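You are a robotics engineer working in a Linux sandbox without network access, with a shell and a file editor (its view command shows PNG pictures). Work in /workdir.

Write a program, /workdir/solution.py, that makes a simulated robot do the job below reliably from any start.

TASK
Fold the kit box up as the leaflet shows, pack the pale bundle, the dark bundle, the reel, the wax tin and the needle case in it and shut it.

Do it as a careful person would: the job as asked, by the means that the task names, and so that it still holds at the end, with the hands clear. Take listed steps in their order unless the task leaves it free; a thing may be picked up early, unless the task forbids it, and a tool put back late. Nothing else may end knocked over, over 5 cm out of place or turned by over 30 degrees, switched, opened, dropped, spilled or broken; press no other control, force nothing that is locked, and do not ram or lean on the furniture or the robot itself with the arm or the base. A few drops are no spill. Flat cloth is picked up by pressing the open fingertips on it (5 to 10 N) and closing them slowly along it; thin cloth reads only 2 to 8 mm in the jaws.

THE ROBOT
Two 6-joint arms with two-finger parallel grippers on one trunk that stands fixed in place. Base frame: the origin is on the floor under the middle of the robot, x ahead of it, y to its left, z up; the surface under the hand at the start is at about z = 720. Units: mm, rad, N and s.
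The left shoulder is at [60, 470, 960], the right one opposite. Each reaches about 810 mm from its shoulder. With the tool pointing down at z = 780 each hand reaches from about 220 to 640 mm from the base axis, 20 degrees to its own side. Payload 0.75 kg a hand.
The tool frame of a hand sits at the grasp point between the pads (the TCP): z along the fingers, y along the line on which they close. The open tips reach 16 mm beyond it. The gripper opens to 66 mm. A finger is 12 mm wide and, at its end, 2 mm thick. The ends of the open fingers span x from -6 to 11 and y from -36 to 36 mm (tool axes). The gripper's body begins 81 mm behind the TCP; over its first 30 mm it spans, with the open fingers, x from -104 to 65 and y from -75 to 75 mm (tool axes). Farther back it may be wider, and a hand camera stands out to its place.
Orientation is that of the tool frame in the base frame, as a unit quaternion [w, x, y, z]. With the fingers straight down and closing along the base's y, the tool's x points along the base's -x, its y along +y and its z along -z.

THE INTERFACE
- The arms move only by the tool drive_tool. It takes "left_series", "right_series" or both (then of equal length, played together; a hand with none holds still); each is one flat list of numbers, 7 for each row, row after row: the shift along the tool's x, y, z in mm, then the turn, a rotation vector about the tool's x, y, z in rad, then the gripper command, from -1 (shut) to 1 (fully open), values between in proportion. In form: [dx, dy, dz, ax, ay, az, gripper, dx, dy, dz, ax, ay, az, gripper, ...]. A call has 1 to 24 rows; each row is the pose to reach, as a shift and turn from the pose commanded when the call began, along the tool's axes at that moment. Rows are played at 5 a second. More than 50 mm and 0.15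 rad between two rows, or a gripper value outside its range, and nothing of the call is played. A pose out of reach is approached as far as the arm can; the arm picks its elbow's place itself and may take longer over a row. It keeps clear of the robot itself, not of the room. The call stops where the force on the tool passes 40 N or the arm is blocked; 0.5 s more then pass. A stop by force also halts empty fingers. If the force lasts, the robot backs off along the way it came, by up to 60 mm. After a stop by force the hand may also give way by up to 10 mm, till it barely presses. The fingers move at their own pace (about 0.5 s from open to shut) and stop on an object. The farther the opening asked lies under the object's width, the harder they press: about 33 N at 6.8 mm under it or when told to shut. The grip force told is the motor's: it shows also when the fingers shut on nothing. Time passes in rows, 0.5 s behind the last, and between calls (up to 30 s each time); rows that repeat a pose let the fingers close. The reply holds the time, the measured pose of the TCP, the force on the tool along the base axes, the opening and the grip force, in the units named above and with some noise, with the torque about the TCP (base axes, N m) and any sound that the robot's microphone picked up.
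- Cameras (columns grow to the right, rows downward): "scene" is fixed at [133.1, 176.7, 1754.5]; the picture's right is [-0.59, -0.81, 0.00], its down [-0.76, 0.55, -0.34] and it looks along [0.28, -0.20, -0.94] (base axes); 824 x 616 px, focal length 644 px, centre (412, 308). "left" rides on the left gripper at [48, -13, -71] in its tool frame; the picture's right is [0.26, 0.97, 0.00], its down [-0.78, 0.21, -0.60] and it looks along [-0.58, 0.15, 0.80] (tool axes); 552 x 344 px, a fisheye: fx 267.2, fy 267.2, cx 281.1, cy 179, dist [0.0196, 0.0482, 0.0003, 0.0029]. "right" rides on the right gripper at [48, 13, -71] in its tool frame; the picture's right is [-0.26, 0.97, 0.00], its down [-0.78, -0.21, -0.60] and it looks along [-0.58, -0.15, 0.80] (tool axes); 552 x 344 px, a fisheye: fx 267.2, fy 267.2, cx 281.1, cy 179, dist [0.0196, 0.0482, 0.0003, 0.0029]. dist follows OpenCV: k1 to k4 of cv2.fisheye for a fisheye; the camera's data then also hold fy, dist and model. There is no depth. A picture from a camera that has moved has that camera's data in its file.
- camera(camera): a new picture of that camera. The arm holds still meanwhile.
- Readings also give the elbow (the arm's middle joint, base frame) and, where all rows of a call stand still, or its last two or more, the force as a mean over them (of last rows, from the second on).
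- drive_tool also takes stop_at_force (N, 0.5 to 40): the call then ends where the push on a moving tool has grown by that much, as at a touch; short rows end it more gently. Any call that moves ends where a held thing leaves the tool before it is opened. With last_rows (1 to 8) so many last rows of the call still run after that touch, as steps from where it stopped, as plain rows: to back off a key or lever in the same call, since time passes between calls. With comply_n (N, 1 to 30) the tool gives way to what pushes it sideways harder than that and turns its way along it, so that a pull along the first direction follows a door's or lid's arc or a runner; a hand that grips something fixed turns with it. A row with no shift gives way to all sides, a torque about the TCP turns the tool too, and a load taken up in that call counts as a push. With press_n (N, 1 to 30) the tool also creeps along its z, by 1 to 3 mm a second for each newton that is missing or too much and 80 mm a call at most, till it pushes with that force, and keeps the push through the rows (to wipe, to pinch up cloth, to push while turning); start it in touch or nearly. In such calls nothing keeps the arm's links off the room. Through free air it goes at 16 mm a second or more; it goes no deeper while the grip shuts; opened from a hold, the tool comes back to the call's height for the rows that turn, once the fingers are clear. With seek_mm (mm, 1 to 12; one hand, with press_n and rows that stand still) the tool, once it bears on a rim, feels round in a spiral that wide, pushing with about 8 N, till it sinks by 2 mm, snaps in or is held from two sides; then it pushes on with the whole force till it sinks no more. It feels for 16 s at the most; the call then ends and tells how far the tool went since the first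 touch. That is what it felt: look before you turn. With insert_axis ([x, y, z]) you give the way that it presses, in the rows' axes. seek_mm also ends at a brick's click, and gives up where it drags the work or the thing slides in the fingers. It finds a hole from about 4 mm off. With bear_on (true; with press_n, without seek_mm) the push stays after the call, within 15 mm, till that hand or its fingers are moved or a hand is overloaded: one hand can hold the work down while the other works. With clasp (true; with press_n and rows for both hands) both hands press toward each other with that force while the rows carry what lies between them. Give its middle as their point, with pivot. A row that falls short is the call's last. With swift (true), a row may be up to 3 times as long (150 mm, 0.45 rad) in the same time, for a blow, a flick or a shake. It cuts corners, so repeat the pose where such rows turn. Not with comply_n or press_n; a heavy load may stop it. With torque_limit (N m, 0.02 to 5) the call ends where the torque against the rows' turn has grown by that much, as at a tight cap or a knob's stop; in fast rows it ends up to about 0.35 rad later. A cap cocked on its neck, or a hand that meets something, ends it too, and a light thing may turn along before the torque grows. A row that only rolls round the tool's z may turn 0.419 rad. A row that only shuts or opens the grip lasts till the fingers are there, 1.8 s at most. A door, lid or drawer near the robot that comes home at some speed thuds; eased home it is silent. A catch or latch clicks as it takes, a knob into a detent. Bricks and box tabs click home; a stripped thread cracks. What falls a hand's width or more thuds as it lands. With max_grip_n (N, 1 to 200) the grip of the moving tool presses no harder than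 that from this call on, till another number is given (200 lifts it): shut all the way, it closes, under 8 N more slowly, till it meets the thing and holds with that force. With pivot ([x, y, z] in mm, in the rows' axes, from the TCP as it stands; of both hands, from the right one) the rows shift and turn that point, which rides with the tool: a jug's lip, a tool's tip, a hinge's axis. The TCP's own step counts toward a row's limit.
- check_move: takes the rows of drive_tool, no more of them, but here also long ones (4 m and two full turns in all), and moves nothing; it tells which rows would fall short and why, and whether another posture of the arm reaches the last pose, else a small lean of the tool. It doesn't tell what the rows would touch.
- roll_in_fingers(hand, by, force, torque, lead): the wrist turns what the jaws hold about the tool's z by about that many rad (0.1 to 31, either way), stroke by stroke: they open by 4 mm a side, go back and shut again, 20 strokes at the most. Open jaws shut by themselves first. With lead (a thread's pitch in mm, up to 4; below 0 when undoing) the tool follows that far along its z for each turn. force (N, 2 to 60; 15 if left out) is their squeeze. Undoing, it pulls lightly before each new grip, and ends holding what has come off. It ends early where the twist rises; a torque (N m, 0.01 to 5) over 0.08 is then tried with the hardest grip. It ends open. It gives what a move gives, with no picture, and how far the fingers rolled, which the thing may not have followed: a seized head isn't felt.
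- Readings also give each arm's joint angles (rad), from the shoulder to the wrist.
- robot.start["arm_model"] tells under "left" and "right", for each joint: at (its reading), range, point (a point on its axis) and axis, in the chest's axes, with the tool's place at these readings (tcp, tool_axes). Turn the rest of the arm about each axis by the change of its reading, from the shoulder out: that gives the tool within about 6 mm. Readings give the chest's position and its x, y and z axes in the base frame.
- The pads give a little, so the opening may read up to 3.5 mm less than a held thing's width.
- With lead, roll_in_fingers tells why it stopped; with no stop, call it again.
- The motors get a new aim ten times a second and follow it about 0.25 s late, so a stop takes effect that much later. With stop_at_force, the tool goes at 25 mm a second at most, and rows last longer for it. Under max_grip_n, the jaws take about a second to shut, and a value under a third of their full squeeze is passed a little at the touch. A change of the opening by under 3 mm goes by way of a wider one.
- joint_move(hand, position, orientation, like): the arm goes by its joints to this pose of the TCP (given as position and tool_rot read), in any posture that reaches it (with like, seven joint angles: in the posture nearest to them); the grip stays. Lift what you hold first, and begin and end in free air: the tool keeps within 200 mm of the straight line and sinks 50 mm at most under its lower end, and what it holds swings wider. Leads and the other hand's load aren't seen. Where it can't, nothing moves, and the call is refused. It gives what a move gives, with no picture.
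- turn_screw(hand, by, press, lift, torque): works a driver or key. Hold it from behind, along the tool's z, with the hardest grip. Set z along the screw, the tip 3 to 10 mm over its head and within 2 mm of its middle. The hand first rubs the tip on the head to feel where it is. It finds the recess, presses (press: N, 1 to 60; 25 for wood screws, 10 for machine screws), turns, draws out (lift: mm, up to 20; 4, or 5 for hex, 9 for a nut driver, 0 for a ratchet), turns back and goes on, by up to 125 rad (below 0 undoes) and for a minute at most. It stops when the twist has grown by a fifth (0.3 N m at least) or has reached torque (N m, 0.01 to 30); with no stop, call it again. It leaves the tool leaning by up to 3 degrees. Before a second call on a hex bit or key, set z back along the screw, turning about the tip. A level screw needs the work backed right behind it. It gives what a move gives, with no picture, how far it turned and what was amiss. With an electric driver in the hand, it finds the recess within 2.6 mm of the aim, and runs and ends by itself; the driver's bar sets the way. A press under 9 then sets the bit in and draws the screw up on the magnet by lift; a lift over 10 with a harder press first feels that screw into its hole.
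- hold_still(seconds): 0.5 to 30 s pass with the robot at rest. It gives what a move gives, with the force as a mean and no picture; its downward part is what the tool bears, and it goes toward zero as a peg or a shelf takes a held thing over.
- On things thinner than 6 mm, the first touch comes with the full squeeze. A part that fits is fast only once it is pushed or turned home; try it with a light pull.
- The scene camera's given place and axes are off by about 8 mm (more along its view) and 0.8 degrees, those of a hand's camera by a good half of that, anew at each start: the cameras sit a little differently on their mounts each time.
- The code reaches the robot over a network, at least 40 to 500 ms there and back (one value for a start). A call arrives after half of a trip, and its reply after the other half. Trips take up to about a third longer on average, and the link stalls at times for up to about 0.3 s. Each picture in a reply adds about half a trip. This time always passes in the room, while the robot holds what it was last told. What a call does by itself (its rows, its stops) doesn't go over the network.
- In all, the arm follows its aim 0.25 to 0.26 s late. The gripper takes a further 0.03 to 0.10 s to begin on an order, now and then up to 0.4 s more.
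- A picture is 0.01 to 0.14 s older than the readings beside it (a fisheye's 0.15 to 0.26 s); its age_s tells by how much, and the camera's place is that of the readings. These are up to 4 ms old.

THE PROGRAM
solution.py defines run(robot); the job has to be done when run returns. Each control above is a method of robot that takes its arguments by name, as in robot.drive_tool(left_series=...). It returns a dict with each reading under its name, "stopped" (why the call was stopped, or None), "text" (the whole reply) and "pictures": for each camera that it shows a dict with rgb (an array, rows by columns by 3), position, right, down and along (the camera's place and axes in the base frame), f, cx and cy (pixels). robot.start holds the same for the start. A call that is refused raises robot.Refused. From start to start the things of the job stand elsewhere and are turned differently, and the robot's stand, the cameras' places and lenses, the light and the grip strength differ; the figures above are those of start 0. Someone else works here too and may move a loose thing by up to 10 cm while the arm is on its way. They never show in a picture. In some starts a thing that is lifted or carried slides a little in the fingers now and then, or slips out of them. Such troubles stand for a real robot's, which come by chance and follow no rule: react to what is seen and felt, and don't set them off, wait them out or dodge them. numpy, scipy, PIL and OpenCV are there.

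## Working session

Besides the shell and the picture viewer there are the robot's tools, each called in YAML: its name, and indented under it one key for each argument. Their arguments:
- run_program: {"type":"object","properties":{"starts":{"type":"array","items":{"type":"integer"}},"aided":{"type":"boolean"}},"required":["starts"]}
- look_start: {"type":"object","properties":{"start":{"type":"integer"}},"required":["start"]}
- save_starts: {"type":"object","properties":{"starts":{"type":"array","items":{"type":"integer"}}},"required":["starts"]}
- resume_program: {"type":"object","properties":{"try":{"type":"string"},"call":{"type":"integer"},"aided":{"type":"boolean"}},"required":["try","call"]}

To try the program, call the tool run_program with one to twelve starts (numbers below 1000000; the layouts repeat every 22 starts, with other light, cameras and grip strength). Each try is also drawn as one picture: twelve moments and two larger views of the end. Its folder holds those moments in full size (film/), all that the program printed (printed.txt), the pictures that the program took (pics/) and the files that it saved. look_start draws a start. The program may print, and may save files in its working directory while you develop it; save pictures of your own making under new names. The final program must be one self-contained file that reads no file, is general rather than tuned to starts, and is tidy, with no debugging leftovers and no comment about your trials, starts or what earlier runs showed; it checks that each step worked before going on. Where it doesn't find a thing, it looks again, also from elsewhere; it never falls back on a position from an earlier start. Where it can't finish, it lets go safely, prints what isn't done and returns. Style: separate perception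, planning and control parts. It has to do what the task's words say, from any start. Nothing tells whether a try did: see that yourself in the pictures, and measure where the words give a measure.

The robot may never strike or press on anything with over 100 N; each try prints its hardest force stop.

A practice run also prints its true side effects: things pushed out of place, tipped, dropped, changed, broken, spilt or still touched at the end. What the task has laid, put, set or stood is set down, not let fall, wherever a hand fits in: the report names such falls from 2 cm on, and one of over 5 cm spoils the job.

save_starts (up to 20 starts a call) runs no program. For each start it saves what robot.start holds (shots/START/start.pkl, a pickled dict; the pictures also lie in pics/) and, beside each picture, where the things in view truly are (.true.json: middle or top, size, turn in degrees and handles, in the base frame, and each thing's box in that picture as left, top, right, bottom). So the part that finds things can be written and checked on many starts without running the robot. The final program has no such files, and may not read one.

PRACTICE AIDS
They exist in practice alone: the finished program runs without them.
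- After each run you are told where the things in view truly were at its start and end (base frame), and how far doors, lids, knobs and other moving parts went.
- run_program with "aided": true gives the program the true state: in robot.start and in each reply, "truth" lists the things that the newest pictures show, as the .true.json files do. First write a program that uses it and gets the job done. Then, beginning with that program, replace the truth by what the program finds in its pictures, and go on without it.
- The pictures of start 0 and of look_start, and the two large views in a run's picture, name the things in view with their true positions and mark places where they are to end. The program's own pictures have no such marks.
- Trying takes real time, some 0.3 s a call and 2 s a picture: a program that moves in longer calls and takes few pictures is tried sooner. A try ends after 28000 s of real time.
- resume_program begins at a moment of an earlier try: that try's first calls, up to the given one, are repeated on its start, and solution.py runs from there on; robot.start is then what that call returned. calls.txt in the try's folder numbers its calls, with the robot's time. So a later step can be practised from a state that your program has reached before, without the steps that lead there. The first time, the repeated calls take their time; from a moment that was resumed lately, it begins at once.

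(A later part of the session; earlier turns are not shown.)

run_program:
  starts: [15,13,7,18]
  aided: true

```text
start 15: the program ran to its end; ended at 416 s after 310 calls; force stops 1, the hardest at 40 N; side effects: none; picture: runs/020_start15/film.png
truly, at the start (base frame, mm): kit box middle [423.0, -22.0, 721.0], turned -12.0 degrees; pale bundle middle [467.0, 399.0, 732.0], turned -169.0 degrees; kit box inside top [423.0, -20.0, 723.0], turned -12.0 degrees; dark bundle middle [532.0, 443.0, 732.0], turned -21.0 degrees; reel middle [463.0, -301.0, 732.0], turned -7.0 degrees; wax tin middle [310.0, -220.0, 730.0], turned 170.0 degrees; needle case middle [333.0, -311.0, 729.0], turned -82.0 degrees; kit box wall top middle [393.0, -160.0, 721.0], turned to -0.0 degrees (shut 90.0, open 0.0); kit box inner wall middle [388.0, -188.0, 721.0], turned to -0.0 degrees (shut 90.0, open 0.0); kit box front wall middle [399.0, -132.0, 721.0], turned to -0.0 degrees (shut 90.0, open 0.0); kit box left front ear middle [295.0, -110.0, 721.0], turned to -0.0 degrees (shut 90.0, open 0.0); kit box right front ear middle [504.0, -154.0, 721.0], turned to -0.0 degrees (shut 90.0, open 0.0); kit box left lid wing middle [374.0, 216.0, 721.0], turned to 0.0 degrees (shut 90.0, open 0.0); kit box left back ear middle [341.0, 110.0, 721.0], turned to 0.0 degrees (shut 90.0, open 0.0); kit box lid middle [468.0, 192.0, 721.0], turned to 0.0 degrees (shut 90.0, open 0.0); kit box back wall middle [446.0, 88.0, 721.0], turned to -0.0 degrees (shut 90.0, open 0.0)
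truly, at the end (base frame, mm): kit box middle [378.0, 3.0, 721.0], turned -8.0 degrees; pale bundle middle [467.0, 399.0, 732.0], turned -169.0 degrees; kit box inside top [378.0, 5.0, 723.0], turned -8.0 degrees; dark bundle middle [532.0, 443.0, 732.0], turned -21.0 degrees; reel middle [463.0, -301.0, 732.0], turned -7.0 degrees; wax tin middle [310.0, -220.0, 730.0], turned 170.0 degrees; needle case middle [333.0, -311.0, 729.0], turned -82.0 degrees; kit box lid flap middle [420.0, 322.0, 722.0], turned to 0.0 degrees (shut 90.0, open 0.0); kit box left lid wing middle [311.0, 237.0, 722.0], turned to 0.0 degrees (shut 90.0, open 0.0); kit box lid middle [406.0, 221.0, 721.0], turned to 0.0 degrees (shut 90.0, open 0.0); pale slat middle [463.0, -556.0, 748.0], turned -90.0 degrees; kit box inner wall middle [355.0, -165.0, 722.0], turned to -0.0 degrees (shut 90.0, open 0.0); pale slat middle [463.0, -608.0, 748.0], turned -89.0 degrees; kit box wall top middle [359.0, -137.0, 722.0], turned to -0.0 degrees (shut 90.0, open 0.0); kit box right lid wing middle [503.0, 211.0, 722.0], turned to 0.0 degrees (shut 90.0, open 0.0); kit box left back ear middle [286.0, 128.0, 722.0], turned to 0.1 degrees (shut 90.0, open 0.0)
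truly, parts that move: kit box wall top turns from 90 (shut) to 0 (open) degrees: -0 at the start, -0 to -0 on the way, -0 at the end; kit box inner wall turns from 90 (shut) to 0 (open) degrees: -0 at the start, -0 to -0 on the way, -0 at the end; kit box front wall turns from 90 (shut) to 0 (open) degrees: -0 at the start, -0 to -0 on the way, 0 at the end; kit box left front ear turns from 90 (shut) to 0 (open) degrees: -0 at the start, -0 to -0 on the way, 0 at the end; kit box right front ear turns from 90 (shut) to 0 (open) degrees: -0 at the start, -11.3 to -0 on the way, -2.4 at the end; kit box left lid wing turns from 90 (shut) to 0 (open) degrees: 0 at the start, 0 to 0 on the way, 0 at the end; kit box left back ear turns from 90 (shut) to 0 (open) degrees: 0 at the start, 0 to 0.1 on the way, 0.1 at the end; kit box lid turns from 90 (shut) to 0 (open) degrees: 0 at the start, 0 to 0 on the way, 0 at the end

start 13: the program ran to its end; ended at 322 s after 212 calls; force stops 0; side effects: none; picture: runs/020_start13/film.png
truly, at the start (base frame, mm): kit box middle [479.0, -29.0, 721.0], turned 11.0 degrees; pale bundle middle [573.0, 300.0, 732.0], turned -73.0 degrees; kit box inside top [479.0, -27.0, 723.0], turned 11.0 degrees; dark bundle middle [463.0, 393.0, 732.0], turned -102.0 degrees; reel middle [625.0, -388.0, 732.0], turned 42.0 degrees; wax tin middle [649.0, -262.0, 730.0], turned -130.0 degrees; needle case middle [340.0, -301.0, 729.0], turned -179.0 degrees; kit box inner wall middle [512.0, -195.0, 721.0], turned to -0.0 degrees (shut 90.0, open 0.0); kit box wall top middle [506.0, -168.0, 721.0], turned to -0.0 degrees (shut 90.0, open 0.0); kit box left front ear middle [396.0, -160.0, 721.0], turned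 to -0.0 degrees (shut 90.0, open 0.0); kit box front wall middle [501.0, -139.0, 721.0], turned to -0.0 degrees (shut 90.0, open 0.0); kit box left back ear middle [353.0, 60.0, 721.0], turned to 0.0 degrees (shut 90.0, open 0.0); kit box left lid wing middle [342.0, 171.0, 721.0], turned to 0.0 degrees (shut 90.0, open 0.0); kit box right front ear middle [606.0, -119.0, 721.0], turned to -0.0 degrees (shut 90.0, open 0.0); kit box back wall middle [458.0, 81.0, 721.0], turned to -0.0 degrees (shut 90.0, open 0.0); kit box lid middle [437.0, 186.0, 721.0], turned to 0.0 degrees (shut 90.0, open 0.0)
truly, at the end (base frame, mm): kit box middle [392.0, -8.0, 721.0], turned 4.0 degrees; pale bundle middle [573.0, 300.0, 732.0], turned -73.0 degrees; kit box inside top [392.0, -7.0, 723.0], turned 4.0 degrees; dark bundle middle [463.0, 393.0, 732.0], turned -102.0 degrees; reel middle [625.0, -388.0, 732.0], turned 42.0 degrees; wax tin middle [649.0, -262.0, 730.0], turned -130.0 degrees; needle case middle [340.0, -301.0, 729.0], turned -179.0 degrees; kit box lid flap middle [367.0, 312.0, 722.0], turned to 0.0 degrees (shut 90.0, open 0.0); kit box lid middle [375.0, 210.0, 721.0], turned to -0.0 degrees (shut 90.0, open 0.0); kit box left lid wing middle [278.0, 206.0, 722.0], turned to 0.1 degrees (shut 90.0, open 0.0); kit box right lid wing middle [471.0, 221.0, 722.0], turned to 0.0 degrees (shut 90.0, open 0.0); kit box inner wall middle [405.0, -177.0, 722.0], turned to -0.0 degrees (shut 90.0, open 0.0); pale slat middle [463.0, -606.0, 748.0], turned -90.0 degrees; kit box left front ear middle [313.0, -127.0, 746.0], turned to -0.1 degrees (shut 90.0, open 0.0); gift tray middle [450.0, 585.0, 734.0], turned -90.0 degrees; kit box wall top middle [403.0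, -149.0, 722.0], turned to -0.0 degrees (shut 90.0, open 0.0)
truly, parts that move: kit box inner wall turns from 90 (shut) to 0 (open) degrees: -0 at the start, -0 to -0 on the way, -0 at the end; kit box wall top turns from 90 (shut) to 0 (open) degrees: -0 at the start, -0 to -0 on the way, -0 at the end; kit box left front ear turns from 90 (shut) to 0 (open) degrees: -0 at the start, -9.4 to -0 on the way, -0.1 at the end; kit box front wall turns from 90 (shut) to 0 (open) degrees: -0 at the start, -0 to 0.2 on the way, 0 at the end; kit box left back ear turns from 90 (shut) to 0 (open) degrees: 0 at the start, -9.3 to 0.1 on the way, -0.1 at the end; kit box left lid wing turns from 90 (shut) to 0 (open) degrees: 0 at the start, 0 to 0.1 on the way, 0.1 at the end; kit box right front ear turns from 90 (shut) to 0 (open) degrees: -0 at the start, -9.1 to -0 on the way, -0.7 at the end; kit box back wall turns from 90 (shut) to 0 (open) degrees: -0 at the start, -0 to 0.2 on the way, 0 at the end

start 7: the program ran to its end; ended at 346 s after 221 calls; force stops 0; side effects: none; picture: runs/020_start7/film.png
truly, at the start (base frame, mm): kit box middle [447.0, -69.0, 722.0], turned 5.0 degrees; pale bundle middle [726.0, 309.0, 732.0], turned 5.0 degrees; kit box inside top [447.0, -67.0, 723.0], turned 5.0 degrees; dark bundle middle [612.0, 300.0, 732.0], turned 97.0 degrees; reel middle [710.0, -340.0, 732.0], turned 141.0 degrees; wax tin middle [363.0, -347.0, 730.0], turned -54.0 degrees; needle case middle [579.0, -380.0, 729.0], turned -164.0 degrees; kit box left front ear middle [350.0, -190.0, 722.0], turned to -0.0 degrees (shut 90.0, open 0.0); kit box left lid wing middle [331.0, 145.0, 722.0], turned to -0.0 degrees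 (shut 90.0, open 0.0); kit box wall top middle [459.0, -209.0, 722.0], turned to -0.0 degrees (shut 90.0, open 0.0); kit box front wall middle [456.0, -180.0, 722.0], turned to -0.0 degrees (shut 90.0, open 0.0); kit box left back ear middle [331.0, 34.0, 722.0], turned to -0.0 degrees (shut 90.0, open 0.0); kit box inner wall middle [461.0, -238.0, 722.0], turned to -0.0 degrees (shut 90.0, open 0.0); kit box lid middle [428.0, 150.0, 722.0], turned to 0.0 degrees (shut 90.0, open 0.0); kit box left side middle [340.0, -78.0, 722.0], turned to -0.0 degrees (shut 90.0, open 0.0); kit box back wall middle [437.0, 43.0, 722.0], turned to -0.0 degrees (shut 90.0, open 0.0)
truly, at the end (base frame, mm): kit box middle [400.0, -17.0, 721.0], turned 2.0 degrees; pale bundle middle [726.0, 309.0, 732.0], turned 5.0 degrees; kit box inside top [400.0, -15.0, 723.0], turned 2.0 degrees; dark bundle middle [612.0, 300.0, 732.0], turned 97.0 degrees; reel middle [710.0, -340.0, 732.0], turned 141.0 degrees; wax tin middle [363.0, -347.0, 730.0], turned -54.0 degrees; needle case middle [579.0, -380.0, 729.0], turned -164.0 degrees; kit box lid flap middle [390.0, 305.0, 722.0], turned to 0.0 degrees (shut 90.0, open 0.0); kit box left lid wing middle [297.0, 203.0, 722.0], turned to 0.1 degrees (shut 90.0, open 0.0); kit box lid middle [394.0, 202.0, 721.0], turned to -0.0 degrees (shut 90.0, open 0.0); kit box inner wall middle [405.0, -186.0, 722.0], turned to -0.0 degrees (shut 90.0, open 0.0); gift tray middle [500.0, 535.0, 734.0], turned -90.0 degrees; kit box left front ear middle [314.0, -132.0, 746.0], turned to -1.3 degrees (shut 90.0, open 0.0); kit box right lid wing middle [490.0, 209.0, 722.0], turned to 0.0 degrees (shut 90.0, open 0.0); kit box wall top middle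 [405.0, -158.0, 722.0], turned to -0.0 degrees (shut 90.0, open 0.0); kit box front wall middle [404.0, -129.0, 722.0], turned to 0.1 degrees (shut 90.0, open 0.0)
truly, parts that move: kit box left front ear turns from 90 (shut) to 0 (open) degrees: -0 at the start, -9.8 to 0.1 on the way, -1.3 at the end; kit box left lid wing turns from 90 (shut) to 0 (open) degrees: -0 at the start, -0 to 0.1 on the way, 0.1 at the end; kit box wall top turns from 90 (shut) to 0 (open) degrees: -0 at the start, -0 to -0 on the way, -0 at the end; kit box front wall turns from 90 (shut) to 0 (open) degrees: -0 at the start, -0 to 0.2 on the way, 0.1 at the end; kit box left back ear turns from 90 (shut) to 0 (open) degrees: -0 at the start, -9.8 to 0.1 on the way, -1.3 at the end; kit box inner wall turns from 90 (shut) to 0 (open) degrees: -0 at the start, -0 to -0 on the way, -0 at the end; kit box lid turns from 90 (shut) to 0 (open) degrees: 0 at the start, -0.2 to 0 on the way, -0 at the end; kit box left side turns from 90 (shut) to 0 (open) degrees: -0 at the start, -0.3 to 139.9 on the way, 73 at the end

start 18: the program ran to its end; ended at 280 s after 193 calls; force stops 0; side effects: none; picture: runs/020_start18/film.png
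truly, at the start (base frame, mm): kit box middle [465.0, -100.0, 721.0], turned -3.0 degrees; pale bundle middle [586.0, 299.0, 732.0], turned -19.0 degrees; kit box inside top [465.0, -98.0, 723.0], turned -3.0 degrees; dark bundle middle [437.0, 289.0, 732.0], turned -81.0 degrees; reel middle [645.0, -357.0, 732.0], turned -29.0 degrees; wax tin middle [450.0, -421.0, 730.0], turned -131.0 degrees; needle case middle [368.0, -326.0, 729.0], turned -17.0 degrees; kit box wall top middle [458.0, -241.0, 721.0], turned to -0.0 degrees (shut 90.0, open 0.0); kit box front wall middle [460.0, -212.0, 721.0], turned to -0.0 degrees (shut 90.0, open 0.0); kit box inner wall middle [457.0, -269.0, 721.0], turned to -0.0 degrees (shut 90.0, open 0.0); kit box left front ear middle [353.0, -207.0, 721.0], turned to -0.0 degrees (shut 90.0, open 0.0); kit box left side middle [358.0, -94.0, 721.0], turned to -0.0 degrees (shut 90.0, open 0.0); kit box right front ear middle [567.0, -217.0, 721.0], turned to -0.0 degrees (shut 90.0, open 0.0); kit box left back ear middle [364.0, 17.0, 721.0], turned to 0.0 degrees (shut 90.0, open 0.0); kit box left lid wing middle [380.0, 127.0, 721.0], turned to 0.0 degrees (shut 90.0, open 0.0); kit box lid middle [476.0, 119.0, 721.0], turned to 0.0 degrees (shut 90.0, open 0.0)
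truly, at the end (base frame, mm): kit box middle [399.0, -9.0, 721.0], turned -1.0 degrees; pale bundle middle [586.0, 299.0, 732.0], turned -19.0 degrees; kit box inside top [399.0, -8.0, 723.0], turned -1.0 degrees; dark bundle middle [426.0, 348.0, 732.0], turned -91.0 degrees; reel middle [645.0, -357.0, 732.0], turned -29.0 degrees; wax tin middle [450.0, -421.0, 730.0], turned -131.0 degrees; needle case middle [368.0, -326.0, 729.0], turned -17.0 degrees; kit box lid flap middle [407.0, 312.0, 722.0], turned to 0.0 degrees (shut 90.0, open 0.0); kit box left lid wing middle [308.0, 216.0, 722.0], turned to 0.0 degrees (shut 90.0, open 0.0); kit box lid middle [405.0, 210.0, 722.0], turned to -0.1 degrees (shut 90.0, open 0.0); kit box inner wall middle [395.0, -179.0, 722.0], turned to -0.0 degrees (shut 90.0, open 0.0); gift tray middle [500.0, 535.0, 734.0], turned -90.0 degrees; kit box wall top middle [396.0, -150.0, 722.0], turned to -0.0 degrees (shut 90.0, open 0.0); kit box left front ear middle [304.0, -119.0, 745.0], turned to -7.0 degrees (shut 90.0, open 0.0); kit box right lid wing middle [502.0, 211.0, 722.0], turned to 0.1 degrees (shut 90.0, open 0.0); kit box front wall middle [396.0, -122.0, 722.0], turned to 0.0 degrees (shut 90.0, open 0.0)
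truly, parts that move: kit box wall top turns from 90 (shut) to 0 (open) degrees: -0 at the start, -0 to -0 on the way, -0 at the end; kit box front wall turns from 90 (shut) to 0 (open) degrees: -0 at the start, -0 to 0.1 on the way, 0 at the end; kit box inner wall turns from 90 (shut) to 0 (open) degrees: -0 at the start, -0 to -0 on the way, -0 at the end; kit box left front ear turns from 90 (shut) to 0 (open) degrees: -0 at the start, -17.5 to -0 on the way, -7 at the end; kit box left side turns from 90 (shut) to 0 (open) degrees: -0 at the start, -0.1 to 143.6 on the way, 73.9 at the end; kit box right front ear turns from 90 (shut) to 0 (open) degrees: -0 at the start, -8.9 to -0 on the way, -0.8 at the end; kit box left back ear turns from 90 (shut) to 0 (open) degrees: 0 at the start, -17.5 to 0.1 on the way, -7 at the end; kit box left lid wing turns from 90 (shut) to 0 (open) degrees: 0 at the start, 0 to 0 on the way, 0 at the end
```

```bash
cd /workdir; for f in runs/020*/cal_*.pkl; do cp $f cal/$(basename $f | sed s/cal_//); done; cat runs/020_start15/log.txt | cut -c1-150; for s in 13 7 18; do echo; grep -E '^(cal|##|.pre|   !!|  (hooked|lifted|at 142))' runs/020_start$s/log.txt | sed 's/| holder[^#]*//' | cut -c1-130; done
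```

```text
cal [13, 13, 1] [429.9 -22.6 -12.2] [422.7 -22.  -12. ]
saved cal_209_106 after call 86
{'preload': 6}
   {'right': array([-2. , -0.5,  0. ]), 'left': array([-1.6,  2.5, -0. ])}
## dragged t=180 call 108 [392.6  -0.5  -5.6] 
saved s0 after call 108
   Style(lean=-15, flip=-1)
  down     r [-109.   -25.9    4.5] lag [-1.7 -0.5 -0.1] F [-1 -4  6] w 66.1 | holder [ 0.4  0.5 -0.6] #123 
  hooked   r [-98.9 -26.    4.9] lag [ 0.4 -0.6  0.2] F [-11 -12  10] w 66.1 | holder [ 0.4  0.7 -0.7] #125 
  lifted   r [-60.1 -35.6  36.3] lag [ 30.9 -10.2   2.5] F [ 0  0 -7] w 66.1 | holder [ 0.2  0.8 -0.6] #127 
  down     r [-108.5  -28.2    4.5] lag [-1.2 -2.8 -0.1] F [ -4 -11  11] w 66.1 | holder [ 0.4  0.5 -0.6] #130 
  hooked   r [-98.8 -27.8   4.8] lag [ 0.5 -2.4  0.1] F [-9 -9  8] w 66.1 | holder [ 0.4  0.7 -0.7] #132 
  lifted   r [-60.7 -35.6  36.3] lag [ 30.2 -10.2   2.5] F [ 0 -1 -7] w 66.1 | holder [ 0.3  0.7 -0.7] #134 
  down     r [-108.3  -26.9    4.7] lag [-1.  -1.5 -0. ] F [ -4 -12   8] w 66.1 | holder [ 0.6  0.5 -0.7] #137 
  hooked   r [-98.7 -28.    4.7] lag [ 0.6 -2.6 -0. ] F [-9 -6  7] w 66.1 | holder [ 0.5  0.7 -0.8] #139 
  lifted   r [-60.9 -34.8  36.5] lag [30.  -9.4  2.7] F [ 0  0 -6] w 66.1 | holder [ 0.5  0.6 -0.7] #141 
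  at 62    r [-43.6 -37.   41.4] lag [ 33.1 -11.6   1.2] F [-4 -8  2] w 56.0 | holder [ 0.2  0.7 -0.6] #144 
  at 89    r [-37.7 -31.6  43.5] lag [25.5 -6.2  0.8] F [-5 -9  2] w 40.9 | holder [ 0.2  0.7 -0.7] #146 
  at 116   r [-31.  -37.2  32.7] lag [ 22.6 -11.8  -5.6] F [-5 -8  4] w 25.5 | holder [ 0.2  0.7 -0.7] #148 
  at 142   r [-32.7 -35.9  16.1] lag [  6.1 -10.5 -12.7] F [-4 -8  4] w 25.5 | holder [ 0.2  0.5 -0.7] #150 
## swept t=236 call 157 [392.3   0.3  -5.6] 
   Style(lean=-15, flip=-1)
  down     r [-108.2  -26.8    4.7] lag [-0.9 -1.4  0.1] F [-3 -9  8] w 65.5 | holder [ 2.3 -0.2 -0.4] #171 
  hooked   r [-99.  -26.4   4.8] lag [ 0.3 -1.   0.1] F [-10  -9   9] w 66.1 | holder [ 2.2  0.2 -0.5] #173 
  lifted   r [-61.7 -34.2  36.1] lag [29.3 -8.8  2.3] F [ 1  0 -7] w 65.8 | holder [ 1.6  0.6 -0.6] #175 
  down     r [-108.3  -27.     4.7] lag [-1.  -1.6  0.1] F [ -4 -13  12] w 65.8 | holder [ 1.9  0.3 -0.8] #178 
  hooked   r [-100.2  -26.3    5. ] lag [-0.9 -0.9  0.3] F [-10 -10  10] w 66.1 | holder [ 1.7  0.5 -0.8] #180 
  lifted   r [-60.3 -34.   35.7] lag [30.7 -8.6  1.9] F [ 1  0 -7] w 65.8 | holder [ 1.6  0.5 -0.7] #182 
  down     r [-107.8  -25.7    4.6] lag [-0.5 -0.2 -0.1] F [-2 -7  8] w 65.8 | holder [ 1.8  0.2 -0.7] #185 
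  hooked   r [-100.1  -26.     4.9] lag [-0.8 -0.6  0.2] F [ -9 -10   9] w 66.1 | holder [ 1.8  0.4 -0.8] #187 
  lifted   r [-60.5 -33.9  35.6] lag [30.4 -8.5  1.8] F [ 0  1 -7] w 65.8 | holder [ 1.8  0.4 -0.8] #189 
  at 62    r [-42.5 -38.7  40.3] lag [ 34.2 -13.3   0.1] F [-5 -8  2] w 56.3 | holder [ 1.6  0.4 -0.6] #192 
  at 89    r [-36.4 -31.7  45.5] lag [26.8 -6.3  2.8] F [-4 -9  3] w 40.3 | holder [ 1.5  0.5 -0.8] #194 
  at 116   r [-30.6 -37.4  31.7] lag [ 23.1 -12.   -6.6] F [-5 -7  3] w 26.3 | holder [ 1.6  0.5 -0.8] #196 
  at 142   r [-32.9 -36.2  15.3] lag [  5.9 -10.7 -13.5] F [-4 -8  4] w 26.3 | holder [ 1.6  0.3 -0.8] #198 
## swept t=292 call 205 [390.9   1.1  -5.4] 
   Style(lean=30, flip=-1)
  down     r [107.8 -26.1   6. ] lag [ 0.4 -0.3  0.2] F [-4 -5  8] w 65.0 | holder [ 0.3  0.5 -1.2] #220 
  hooked   r [ 98.6 -26.7   6.6] lag [-0.8 -0.8  0.8] F [21 11 -5] w 66.1 | holder [-0.   0.3 -1.1] #222 
  lifted   r [55.3 -8.  30.2] lag [-35.8  17.9  -4.8] F [11 11 -7] w 65.5 | holder [-0.1  0.1 -1.1] #224 
  down     r [107.2 -27.2   6.2] lag [-0.2 -1.3  0.4] F [ 1 -1  8] w 64.7 | holder [-0.2  0.4 -1.2] #227 
  hooked   r [ 98.2 -26.9   6.5] lag [-1.3 -1.   0.7] F [20 11 -6] w 66.1 | holder [-0.5 -0.1 -1.1] #229 
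  lifted   r [55.4 -8.4 30.7] lag [-35.7  17.5  -4.3] F [12 12 -7] w 65.5 | holder [-0.6 -0.3 -1.1] #231 
  down     r [109.1 -28.9   6.4] lag [ 1.7 -3.   0.6] F [ 1 -2  9] w 64.4 | holder [-0.7 -0.1 -1.2] #234 
  hooked   r [ 97.7 -27.    6.7] lag [-1.7 -1.1  0.9] F [18 10 -6] w 66.1 | holder [-0.7 -0.3 -1.1] #236 
   !! 237 drive_tool ['stopped in row 7 (left hand): the force on the tool passed its limit at 40 N (the readings are from after the stop); the comman
  lifted   r [ 92.3 -26.5  26.5] lag [0. 0. 0.] F [-8 -8  4] w 65.5 #238 
  at 62    r [44.7 -4.2 45.1] lag [-32.1  21.7   3.7] F [11 11 -6] w 55.4 | holder [-1.7  1.7 -2.7] #240 
  at 89    r [ 37.7 -15.7  40.6] lag [-25.6  10.2  -3.3] F [11 11 -5] w 40.3 | holder [-1.3  2.4 -2.7] #242 
  at 116   r [ 27.2 -20.1  29.2] lag [-26.6   5.7 -10.3] F [10 10 -5] w 26.3 | holder [-1.2  2.4 -2.7] #244 
  at 142   r [ 28.4 -29.4  18. ] lag [-10.5  -3.5 -12. ] F [ 8  8 -6] w 26.3 | holder [-1.3  2.7 -2.7] #246 
## swept t=356 call 254 [387.1   3.9  -6.5] 
   Style(lean=30, flip=-1)
  down     r [108.1 -26.8   6.5] lag [ 0.7 -0.9  0.7] F [-13 -11   9] w 65.0 | holder [ 0.2  0.4 -1.1] #270 
  hooked   r [ 99.3 -26.4   6.4] lag [-0.2 -0.5  0.6] F [19 12 -7] w 66.1 | holder [ 0.3 -0.1 -0.8] #272 
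  lifted   r [55.5 -9.3 31.8] lag [-35.6  16.6  -3.2] F [11 11 -7] w 65.8 | holder [-0.3 -0.5 -0.6] #274 
  down     r [108.  -25.8   6.2] lag [0.6 0.1 0.3] F [1 0 8] w 65.0 | holder [-0.3 -0.2 -0.9] #277 
  hooked   r [ 98.5 -26.2   7.5] lag [-0.9 -0.3  1.7] F [20 12 -5] w 66.1 | holder [-0.2 -0.7 -0.5] #279 
  lifted   r [ 89.2 -27.3  35.5] lag [-1.8 -1.5  0.5] F [19  9 -5] w 66.1 | holder [-0.8 -1.1 -0.5] #281 sR=35
  at 62    r [ 66.6 -19.9  44.9] lag [-10.2   6.    3.5] F [11  6 -2] w 56.6 | holder [-0.8 -1.  -0.6] #283 sR=76
  at 89    r [ 44.8 -21.9  39.3] lag [-18.5   4.   -4.5] F [13  9 -4] w 41.7 | holder [-0.7 -1.  -0.5] #285 sR=118
  at 116   r [ 37.6 -24.7  35.2] lag [-16.2   1.2  -4.2] F [13 11 -2] w 27.4 | holder [-0.7 -1.1 -0.7] #287 sR=136 feR=-2 beR=-2
  at 142   r [ 35.5 -25.8  32.6] lag [-3.3  0.1  2.6] F [11 12  7] w 26.9 | holder [-0.8 -0.9 -0.7] #289 sR=140 feR=-11 beR=-11
## swept t=408 call 296 [385.    2.7  -7.8] sR=77 feR=-2 beR=-2
## sides t=415 call 302 [384.9   2.7  -7.8] sR=77 feR=-2 beR=-2
saved s1 after call 302
probe 0 1 725 -30 tip x 245.0 ball [181.  -16.5 837.   16. ]
probe -20 1 725 -30 tip x 245.0 ball [181.  -51.2 836.5  16. ]
probe -20 -1 725 -30 tip x 245.0 ball [181.  -57.7 834.1  16. ]
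probe -40 1 725 -30 tip x 250.0 ball [ 186.  -103.3  809.7   16. ]
probe -20 1 790 -30 tip x 225.0 ball [171.6 -40.  867.3  14. ]
probe -20 1 725 -200 tip x 245.0 ball [ 181.  -240.   829.6   16. ]
probe 0 1 725 -330 tip x 245.0 ball [ 181.  -316.5  837.    16. ]
probe 0 1 850 -100 every row is in reach

cal [13, 13, 1] [489.8 -21.1  11.4] [479.3 -29.   11. ]
## dragged t=198 call 115 [405.8  -1.4   4.4] 
  hooked   r [-99.7 -26.6   5.6] lag [-0.2 -0.3 -0.9] F [-15  -5  10] w 66.0 #131 
  lifted   r [-55.7 -46.6  39.2] lag [ 35.4 -20.3   3.6] F [ 1  0 -6] w 66.0 #133 sL=4
  hooked   r [-98.5 -27.4   5.9] lag [ 1.  -1.  -0.6] F [-15  -7  13] w 66.0 #138 sL=4
  lifted   r [-89.3 -29.8  32.1] lag [ 1.9 -3.4 -3.6] F [-12  -2  -4] w 66.0 #140 sL=36
  at 142   r [-44.5 -24.   26.1] lag [-5.6  2.3 -4.5] F [-10  -8  15] w 26.4 #148 sL=140 feL=-9 beL=-9
## swept t=247 call 155 [405.4  -1.1   6.5] sL=74
  hooked   r [ 97.6 -29.6   7.6] lag [-1.9 -3.2  1.2] F [26  8 -7] w 66.0 #173 
  lifted   r [49.8  4.5 32.3] lag [-41.4  30.9  -3.4] F [14  9 -7] w 66.0 #175 sR=8
  hooked   r [ 95.1 -25.2  10.4] lag [-4.4  1.2  3.9] F [23  7 -5] w 66.0 #180 sR=12
  lifted   r [ 81.9 -25.2  36.8] lag [-9.3  1.2  1.1] F [22  5 -6] w 66.0 #182 sR=46
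  hooked   r [ 92.1 -25.1   7.2] lag [-7.4  1.2  0.7] F [22  7 -6] w 66.0 #187 sR=20
  lifted   r [ 77.2 -25.   30.8] lag [-14.    1.3  -4.9] F [21  5 -8] w 66.0 #189 sR=50
  at 142   r [ 36.2 -30.1  32. ] lag [-2.8 -3.7  1.4] F [13  8  5] w 26.9 #198 sR=140 feR=-9 beR=-9
## swept t=315 call 206 [402.4  -0.8   4.9] sL=74 sR=76
## sides t=322 call 212 [402.3  -1.    4.8] sL=74 sR=76

cal [12, 13, 1] [451.8 -65.    5.3] [446.7 -68.7   4.9]
## dragged t=186 call 109 [407.1 -13.3   2.5] 
  hooked   r [-100.4  -30.6    3. ] lag [-0.9 -4.3 -3.5] F [-17  -8  12] w 66.0 #126 
  lifted   r [-93.2 -33.1  27.1] lag [-2.1 -6.8 -8.6] F [-14  -3  -4] w 66.0 #128 sL=28
  at 142   r [-43.5 -25.3  27.6] lag [-4.5  1.  -3. ] F [-9 -7 14] w 26.4 #136 sL=140 feL=-10 beL=-10
## swept t=236 call 143 [407.1 -11.8   3.8] sL=73
  hooked   r [ 97.7 -29.9   9.1] lag [-1.8 -3.6  2.6] F [26  7 -6] w 66.0 #161 
  lifted   r [ 87.9 -31.4  37.7] lag [-3.3 -5.1  2. ] F [22  4 -4] w 66.0 #163 sR=36
  at 142   r [ 26.5 -35.7  10.7] lag [-12.4  -9.3 -19.9] F [10  6 -6] w 26.4 #171 sR=15
## swept t=287 call 179 [406.5 -14.4   2.7] sL=73 sR=15
  hooked   r [ 92.3 -23.5  17.6] lag [-5.4  2.9 11.2] F [10 -1  0] w 66.0 #197 sR=27
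  lifted   r [ 82.3 -23.9  31.6] lag [-6.8  2.5  6.4] F [18  3  0] w 66.0 #199 sR=47
  at 142   r [ 38.7 -30.1  31.7] lag [-0.3 -3.7  1. ] F [12  5  6] w 26.4 #207 sR=140 feR=-10 beR=-10
## swept t=337 call 215 [405.  -13.3   2.2] sL=73 sR=76
## sides t=345 call 221 [405.1 -13.4   2.2] sL=73 sR=76

cal [13, 12, 1] [ 467.3 -104.5   -3. ] [465.3 -99.8  -2.8]
## dragged t=178 call 113 [402.  -13.3  -0.9] 
  hooked   r [-98.  -29.8   3.8] lag [ 2.  -4.4 -4.2] F [-13  -8   7] w 65.9 #127 
  lifted   r [-89.  -29.7  34.4] lag [ 2.5 -4.3 -2.9] F [-11  -3  -5] w 65.9 #129 sL=36
  at 142   r [-37.  -29.3  28.3] lag [ 2.1 -3.9 -1.9] F [ -9 -12  18] w 26.6 #137 sL=144 feL=-18 beL=-18
## swept t=213 call 144 [402.1 -12.7  -0.8] sL=74 feL=-7 beL=-7
  hooked   r [ 99.3 -29.5  10.8] lag [-1.  -3.2  0.9] F [23  8 -6] w 65.9 #162 
  lifted   r [46.1  0.1 32. ] lag [-45.8  26.5  -7.1] F [12 10 -7] w 65.9 #164 sR=8
  hooked   r [ 97.4 -26.5  13.9] lag [-3.  -0.2  4. ] F [23  9 -4] w 65.9 #169 sR=12
  lifted   r [ 84.7 -26.3  39.7] lag [-7.1  0.   0.7] F [20  5 -5] w 65.9 #171 sR=44
  at 142   r [ 43.5 -35.4  29.1] lag [ 4.  -9.1 -2.8] F [13  5  4] w 27.4 #179 sR=139 feR=-9
## swept t=273 call 187 [401.5 -13.8  -1.6] sL=74 feL=-7 beL=-7 sR=76
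## sides t=280 call 193 [401.5 -13.8  -1.6] sL=74 feL=-7 beL=-7 sR=76
```

```bash
cd /workdir; ls cal; grep -A9 -m2 Style runs/020_start7/log.txt | cut -c1-140; cat src/80_fold.py | sed -n 1,75p
```

```text
-45_-229.pkl
-61_-36.pkl
1_-140.pkl
209_106.pkl
   Style(lean=-40, flip=1)
  down     r [-108.6  -27.8    4.2] lag [-1.1 -1.5 -2.2] F [-3 -4  6] w 65.7 | holder [-1.6  1.7 -0.6] #124 
  hooked   r [-100.4  -30.6    3. ] lag [-0.9 -4.3 -3.5] F [-17  -8  12] w 66.0 | holder [-1.8  1.7 -0.6] #126 
  lifted   r [-93.2 -33.1  27.1] lag [-2.1 -6.8 -8.6] F [-14  -3  -4] w 66.0 | holder [-2.4  2.7 -0.7] #128 sL=28
  at 62    r [-60.2 -33.5  44.9] lag [16.7 -7.1  2.8] F [-9 -4  5] w 57.0 | holder [-2.6  2.8 -0.7] #130 sL=82
  at 89    r [-57.4 -28.3  42.8] lag [ 6.1 -1.9 -1.7] F [-11  -5   4] w 41.5 | holder [-2.6  2.8 -0.6] #132 sL=97
  at 116   r [-49.5 -29.   38. ] lag [ 4.3 -2.6 -2.1] F [-9 -1  6] w 26.4 | holder [-2.6  2.7 -0.6] #134 sL=122
  at 142   r [-43.5 -25.3  27.6] lag [-4.5  1.  -3. ] F [-9 -7 14] w 26.4 | holder [-2.5  2.8 -0.8] #136 sL=140 feL=-10 beL=-10
## swept t=236 call 143 [407.1 -11.8   3.8] sL=73
   Style(lean=40, flip=-1)
  down     r [108.5 -27.3   6.9] lag [ 1.  -1.   0.4] F [-14  -7   8] w 65.4 | holder [-1.4  0.9 -1.2] #159 
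  hooked   r [ 97.7 -29.9   9.1] lag [-1.8 -3.6  2.6] F [26  7 -6] w 66.0 | holder [-2.5  0.8 -1.3] #161 
  lifted   r [ 87.9 -31.4  37.7] lag [-3.3 -5.1  2. ] F [22  4 -4] w 66.0 | holder [-2.8  0.7 -1.3] #163 sR=36
  at 62    r [40.5 -4.5 34. ] lag [-36.3  21.8  -8. ] F [14  8 -6] w 56.4 | holder [-2.6  0.5 -1.4] #165 sR=15
  at 89    r [ 44.6 -23.8  35.9] lag [-18.8   2.5  -8.6] F [13  7 -7] w 40.9 | holder [-2.5  0.6 -1.4] #167 sR=15
  at 116   r [ 31.1 -24.2  26.1] lag [-22.7   2.1 -14. ] F [12  7 -7] w 26.4 | holder [-2.4  0.7 -1.3] #169 sR=15
  at 142   r [ 26.5 -35.7  10.7] lag [-12.4  -9.3 -19.9] F [10  6 -6] w 26.4 | holder [-2.5  0.6 -1.2] #171 sR=15
## swept t=287 call 179 [406.5 -14.4   2.7] sL=73 sR=15
   Style(lean=40, flip=-1)
# ======================================================================================
# Control: folding
# ======================================================================================

class Folder:
    """Works the card with both hands."""

    HOLD = 22.0

    def __init__(self, rig):
        self.rig = rig

    @property
    def box(self):
        return self.rig.room.box

    @property
    def front_hand(self):
        return "right" if abs(wrap(self.box.place[2])) < 90 else "left"

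    @property
    def lid_hand(self):
        return other(self.front_hand)

    def press(self, hand, point, force, others=None):
        """Stand the shut fingers on the card."""
        tool = pressing_pose(self.rig.arms[hand], self.rig.room, point, others)
        self.rig.approach(hand, tool, 0.0)
        self.rig.move(hand, Step(tool, -2 * EZ, pace=4), Step(tool, -force * EZ))

    def drag(self, place, spots=(-40, 200)):
        """Slide the card over the table under a finger of each hand."""
        rig, hands = self.rig, (self.front_hand, self.lid_hand)
        for hand, y in zip(hands, spots):
            self.press(hand, self.box.point(0, y, THICK), 5, rig.body(other(hand)))
        start = self.box.place.copy()
        change = np.r_[place[:2] - start[:2], wrap(place[2] - start[2])]
        count = 2 + int((np.linalg.norm(change[:2]) + 3.5 * abs(change[2])) / 10)
        aims = {}
        for hand in hands:
            held = inverse(on_table(start)) @ rig.goal(hand)
            tools = [on_table(start + change * share) @ held for share in np.linspace(0, 1, count)]
            aims[hand] = [Aim(rig.arms[hand].joints_for(b), 0.0, 2 * unit(carry(b, TIP) - carry(a, TIP)) - 5 * EZ)
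                          for a, b in zip(tools, tools[1:])]
        rig.play(aims)
        for _ in range(4):
            lags = {hand: rig.lag(hand) * (1, 1, 0) for hand in hands}
            self.tell(lags)
            if max(np.linalg.norm(lag) for lag in lags.values()) < 5:
                break
            rig.play({hand: [rig.drives[hand].aim._replace(push=rig.drives[hand].aim.push - 0.3 * lag)] * 2
                      for hand, lag in lags.items()})
        rig.play({hand: rig.line(hand, Step(raised(rig.tool(hand), 6), pace=6), Step(raised(rig.tool(hand), 70)))
                  for hand in hands})
        self.box.place[:] = place

    def stroke(self, hand, holder, *steps, **options):
        """Move one hand while the other, which holds the card down, leans against its push."""
        aims, held = self.rig.line(hand, *steps), self.rig.drives[holder].aim
        counter = [held._replace(push=-0.6 * goal.push * (1, 1, 0) - self.HOLD * EZ) for goal in aims]
        return self.rig.play({hand: aims, holder: counter}, **options)

    def team_up(self, hand, plan, spot, styles=STYLES):
        """Bring one hand over the start of its stroke and stand the other on the spot; gives the stroke's style."""
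        rig, holder = self.rig, other(hand)
        guess = pressing_pose(rig.arms[holder], rig.room, spot)
        style = easiest(rig.arms[hand], rig.room, plan, styles, stroke_body(rig.arms[holder], [Step(guess)]))
        self.tell(style)
        steps = plan(style)
        rig.approach(hand, steps[0].tool, steps[0].opening)
        lifted = [step._replace(tool=raised(step.tool, 60)) for step in steps[-1:]]
        self.press(holder, spot, self.HOLD, stroke_body(rig.arms[hand], steps + lifted))
        return style

    def sweep(self, hand, crease, angle, spot, tilt=6.0, preload=7.0):
```

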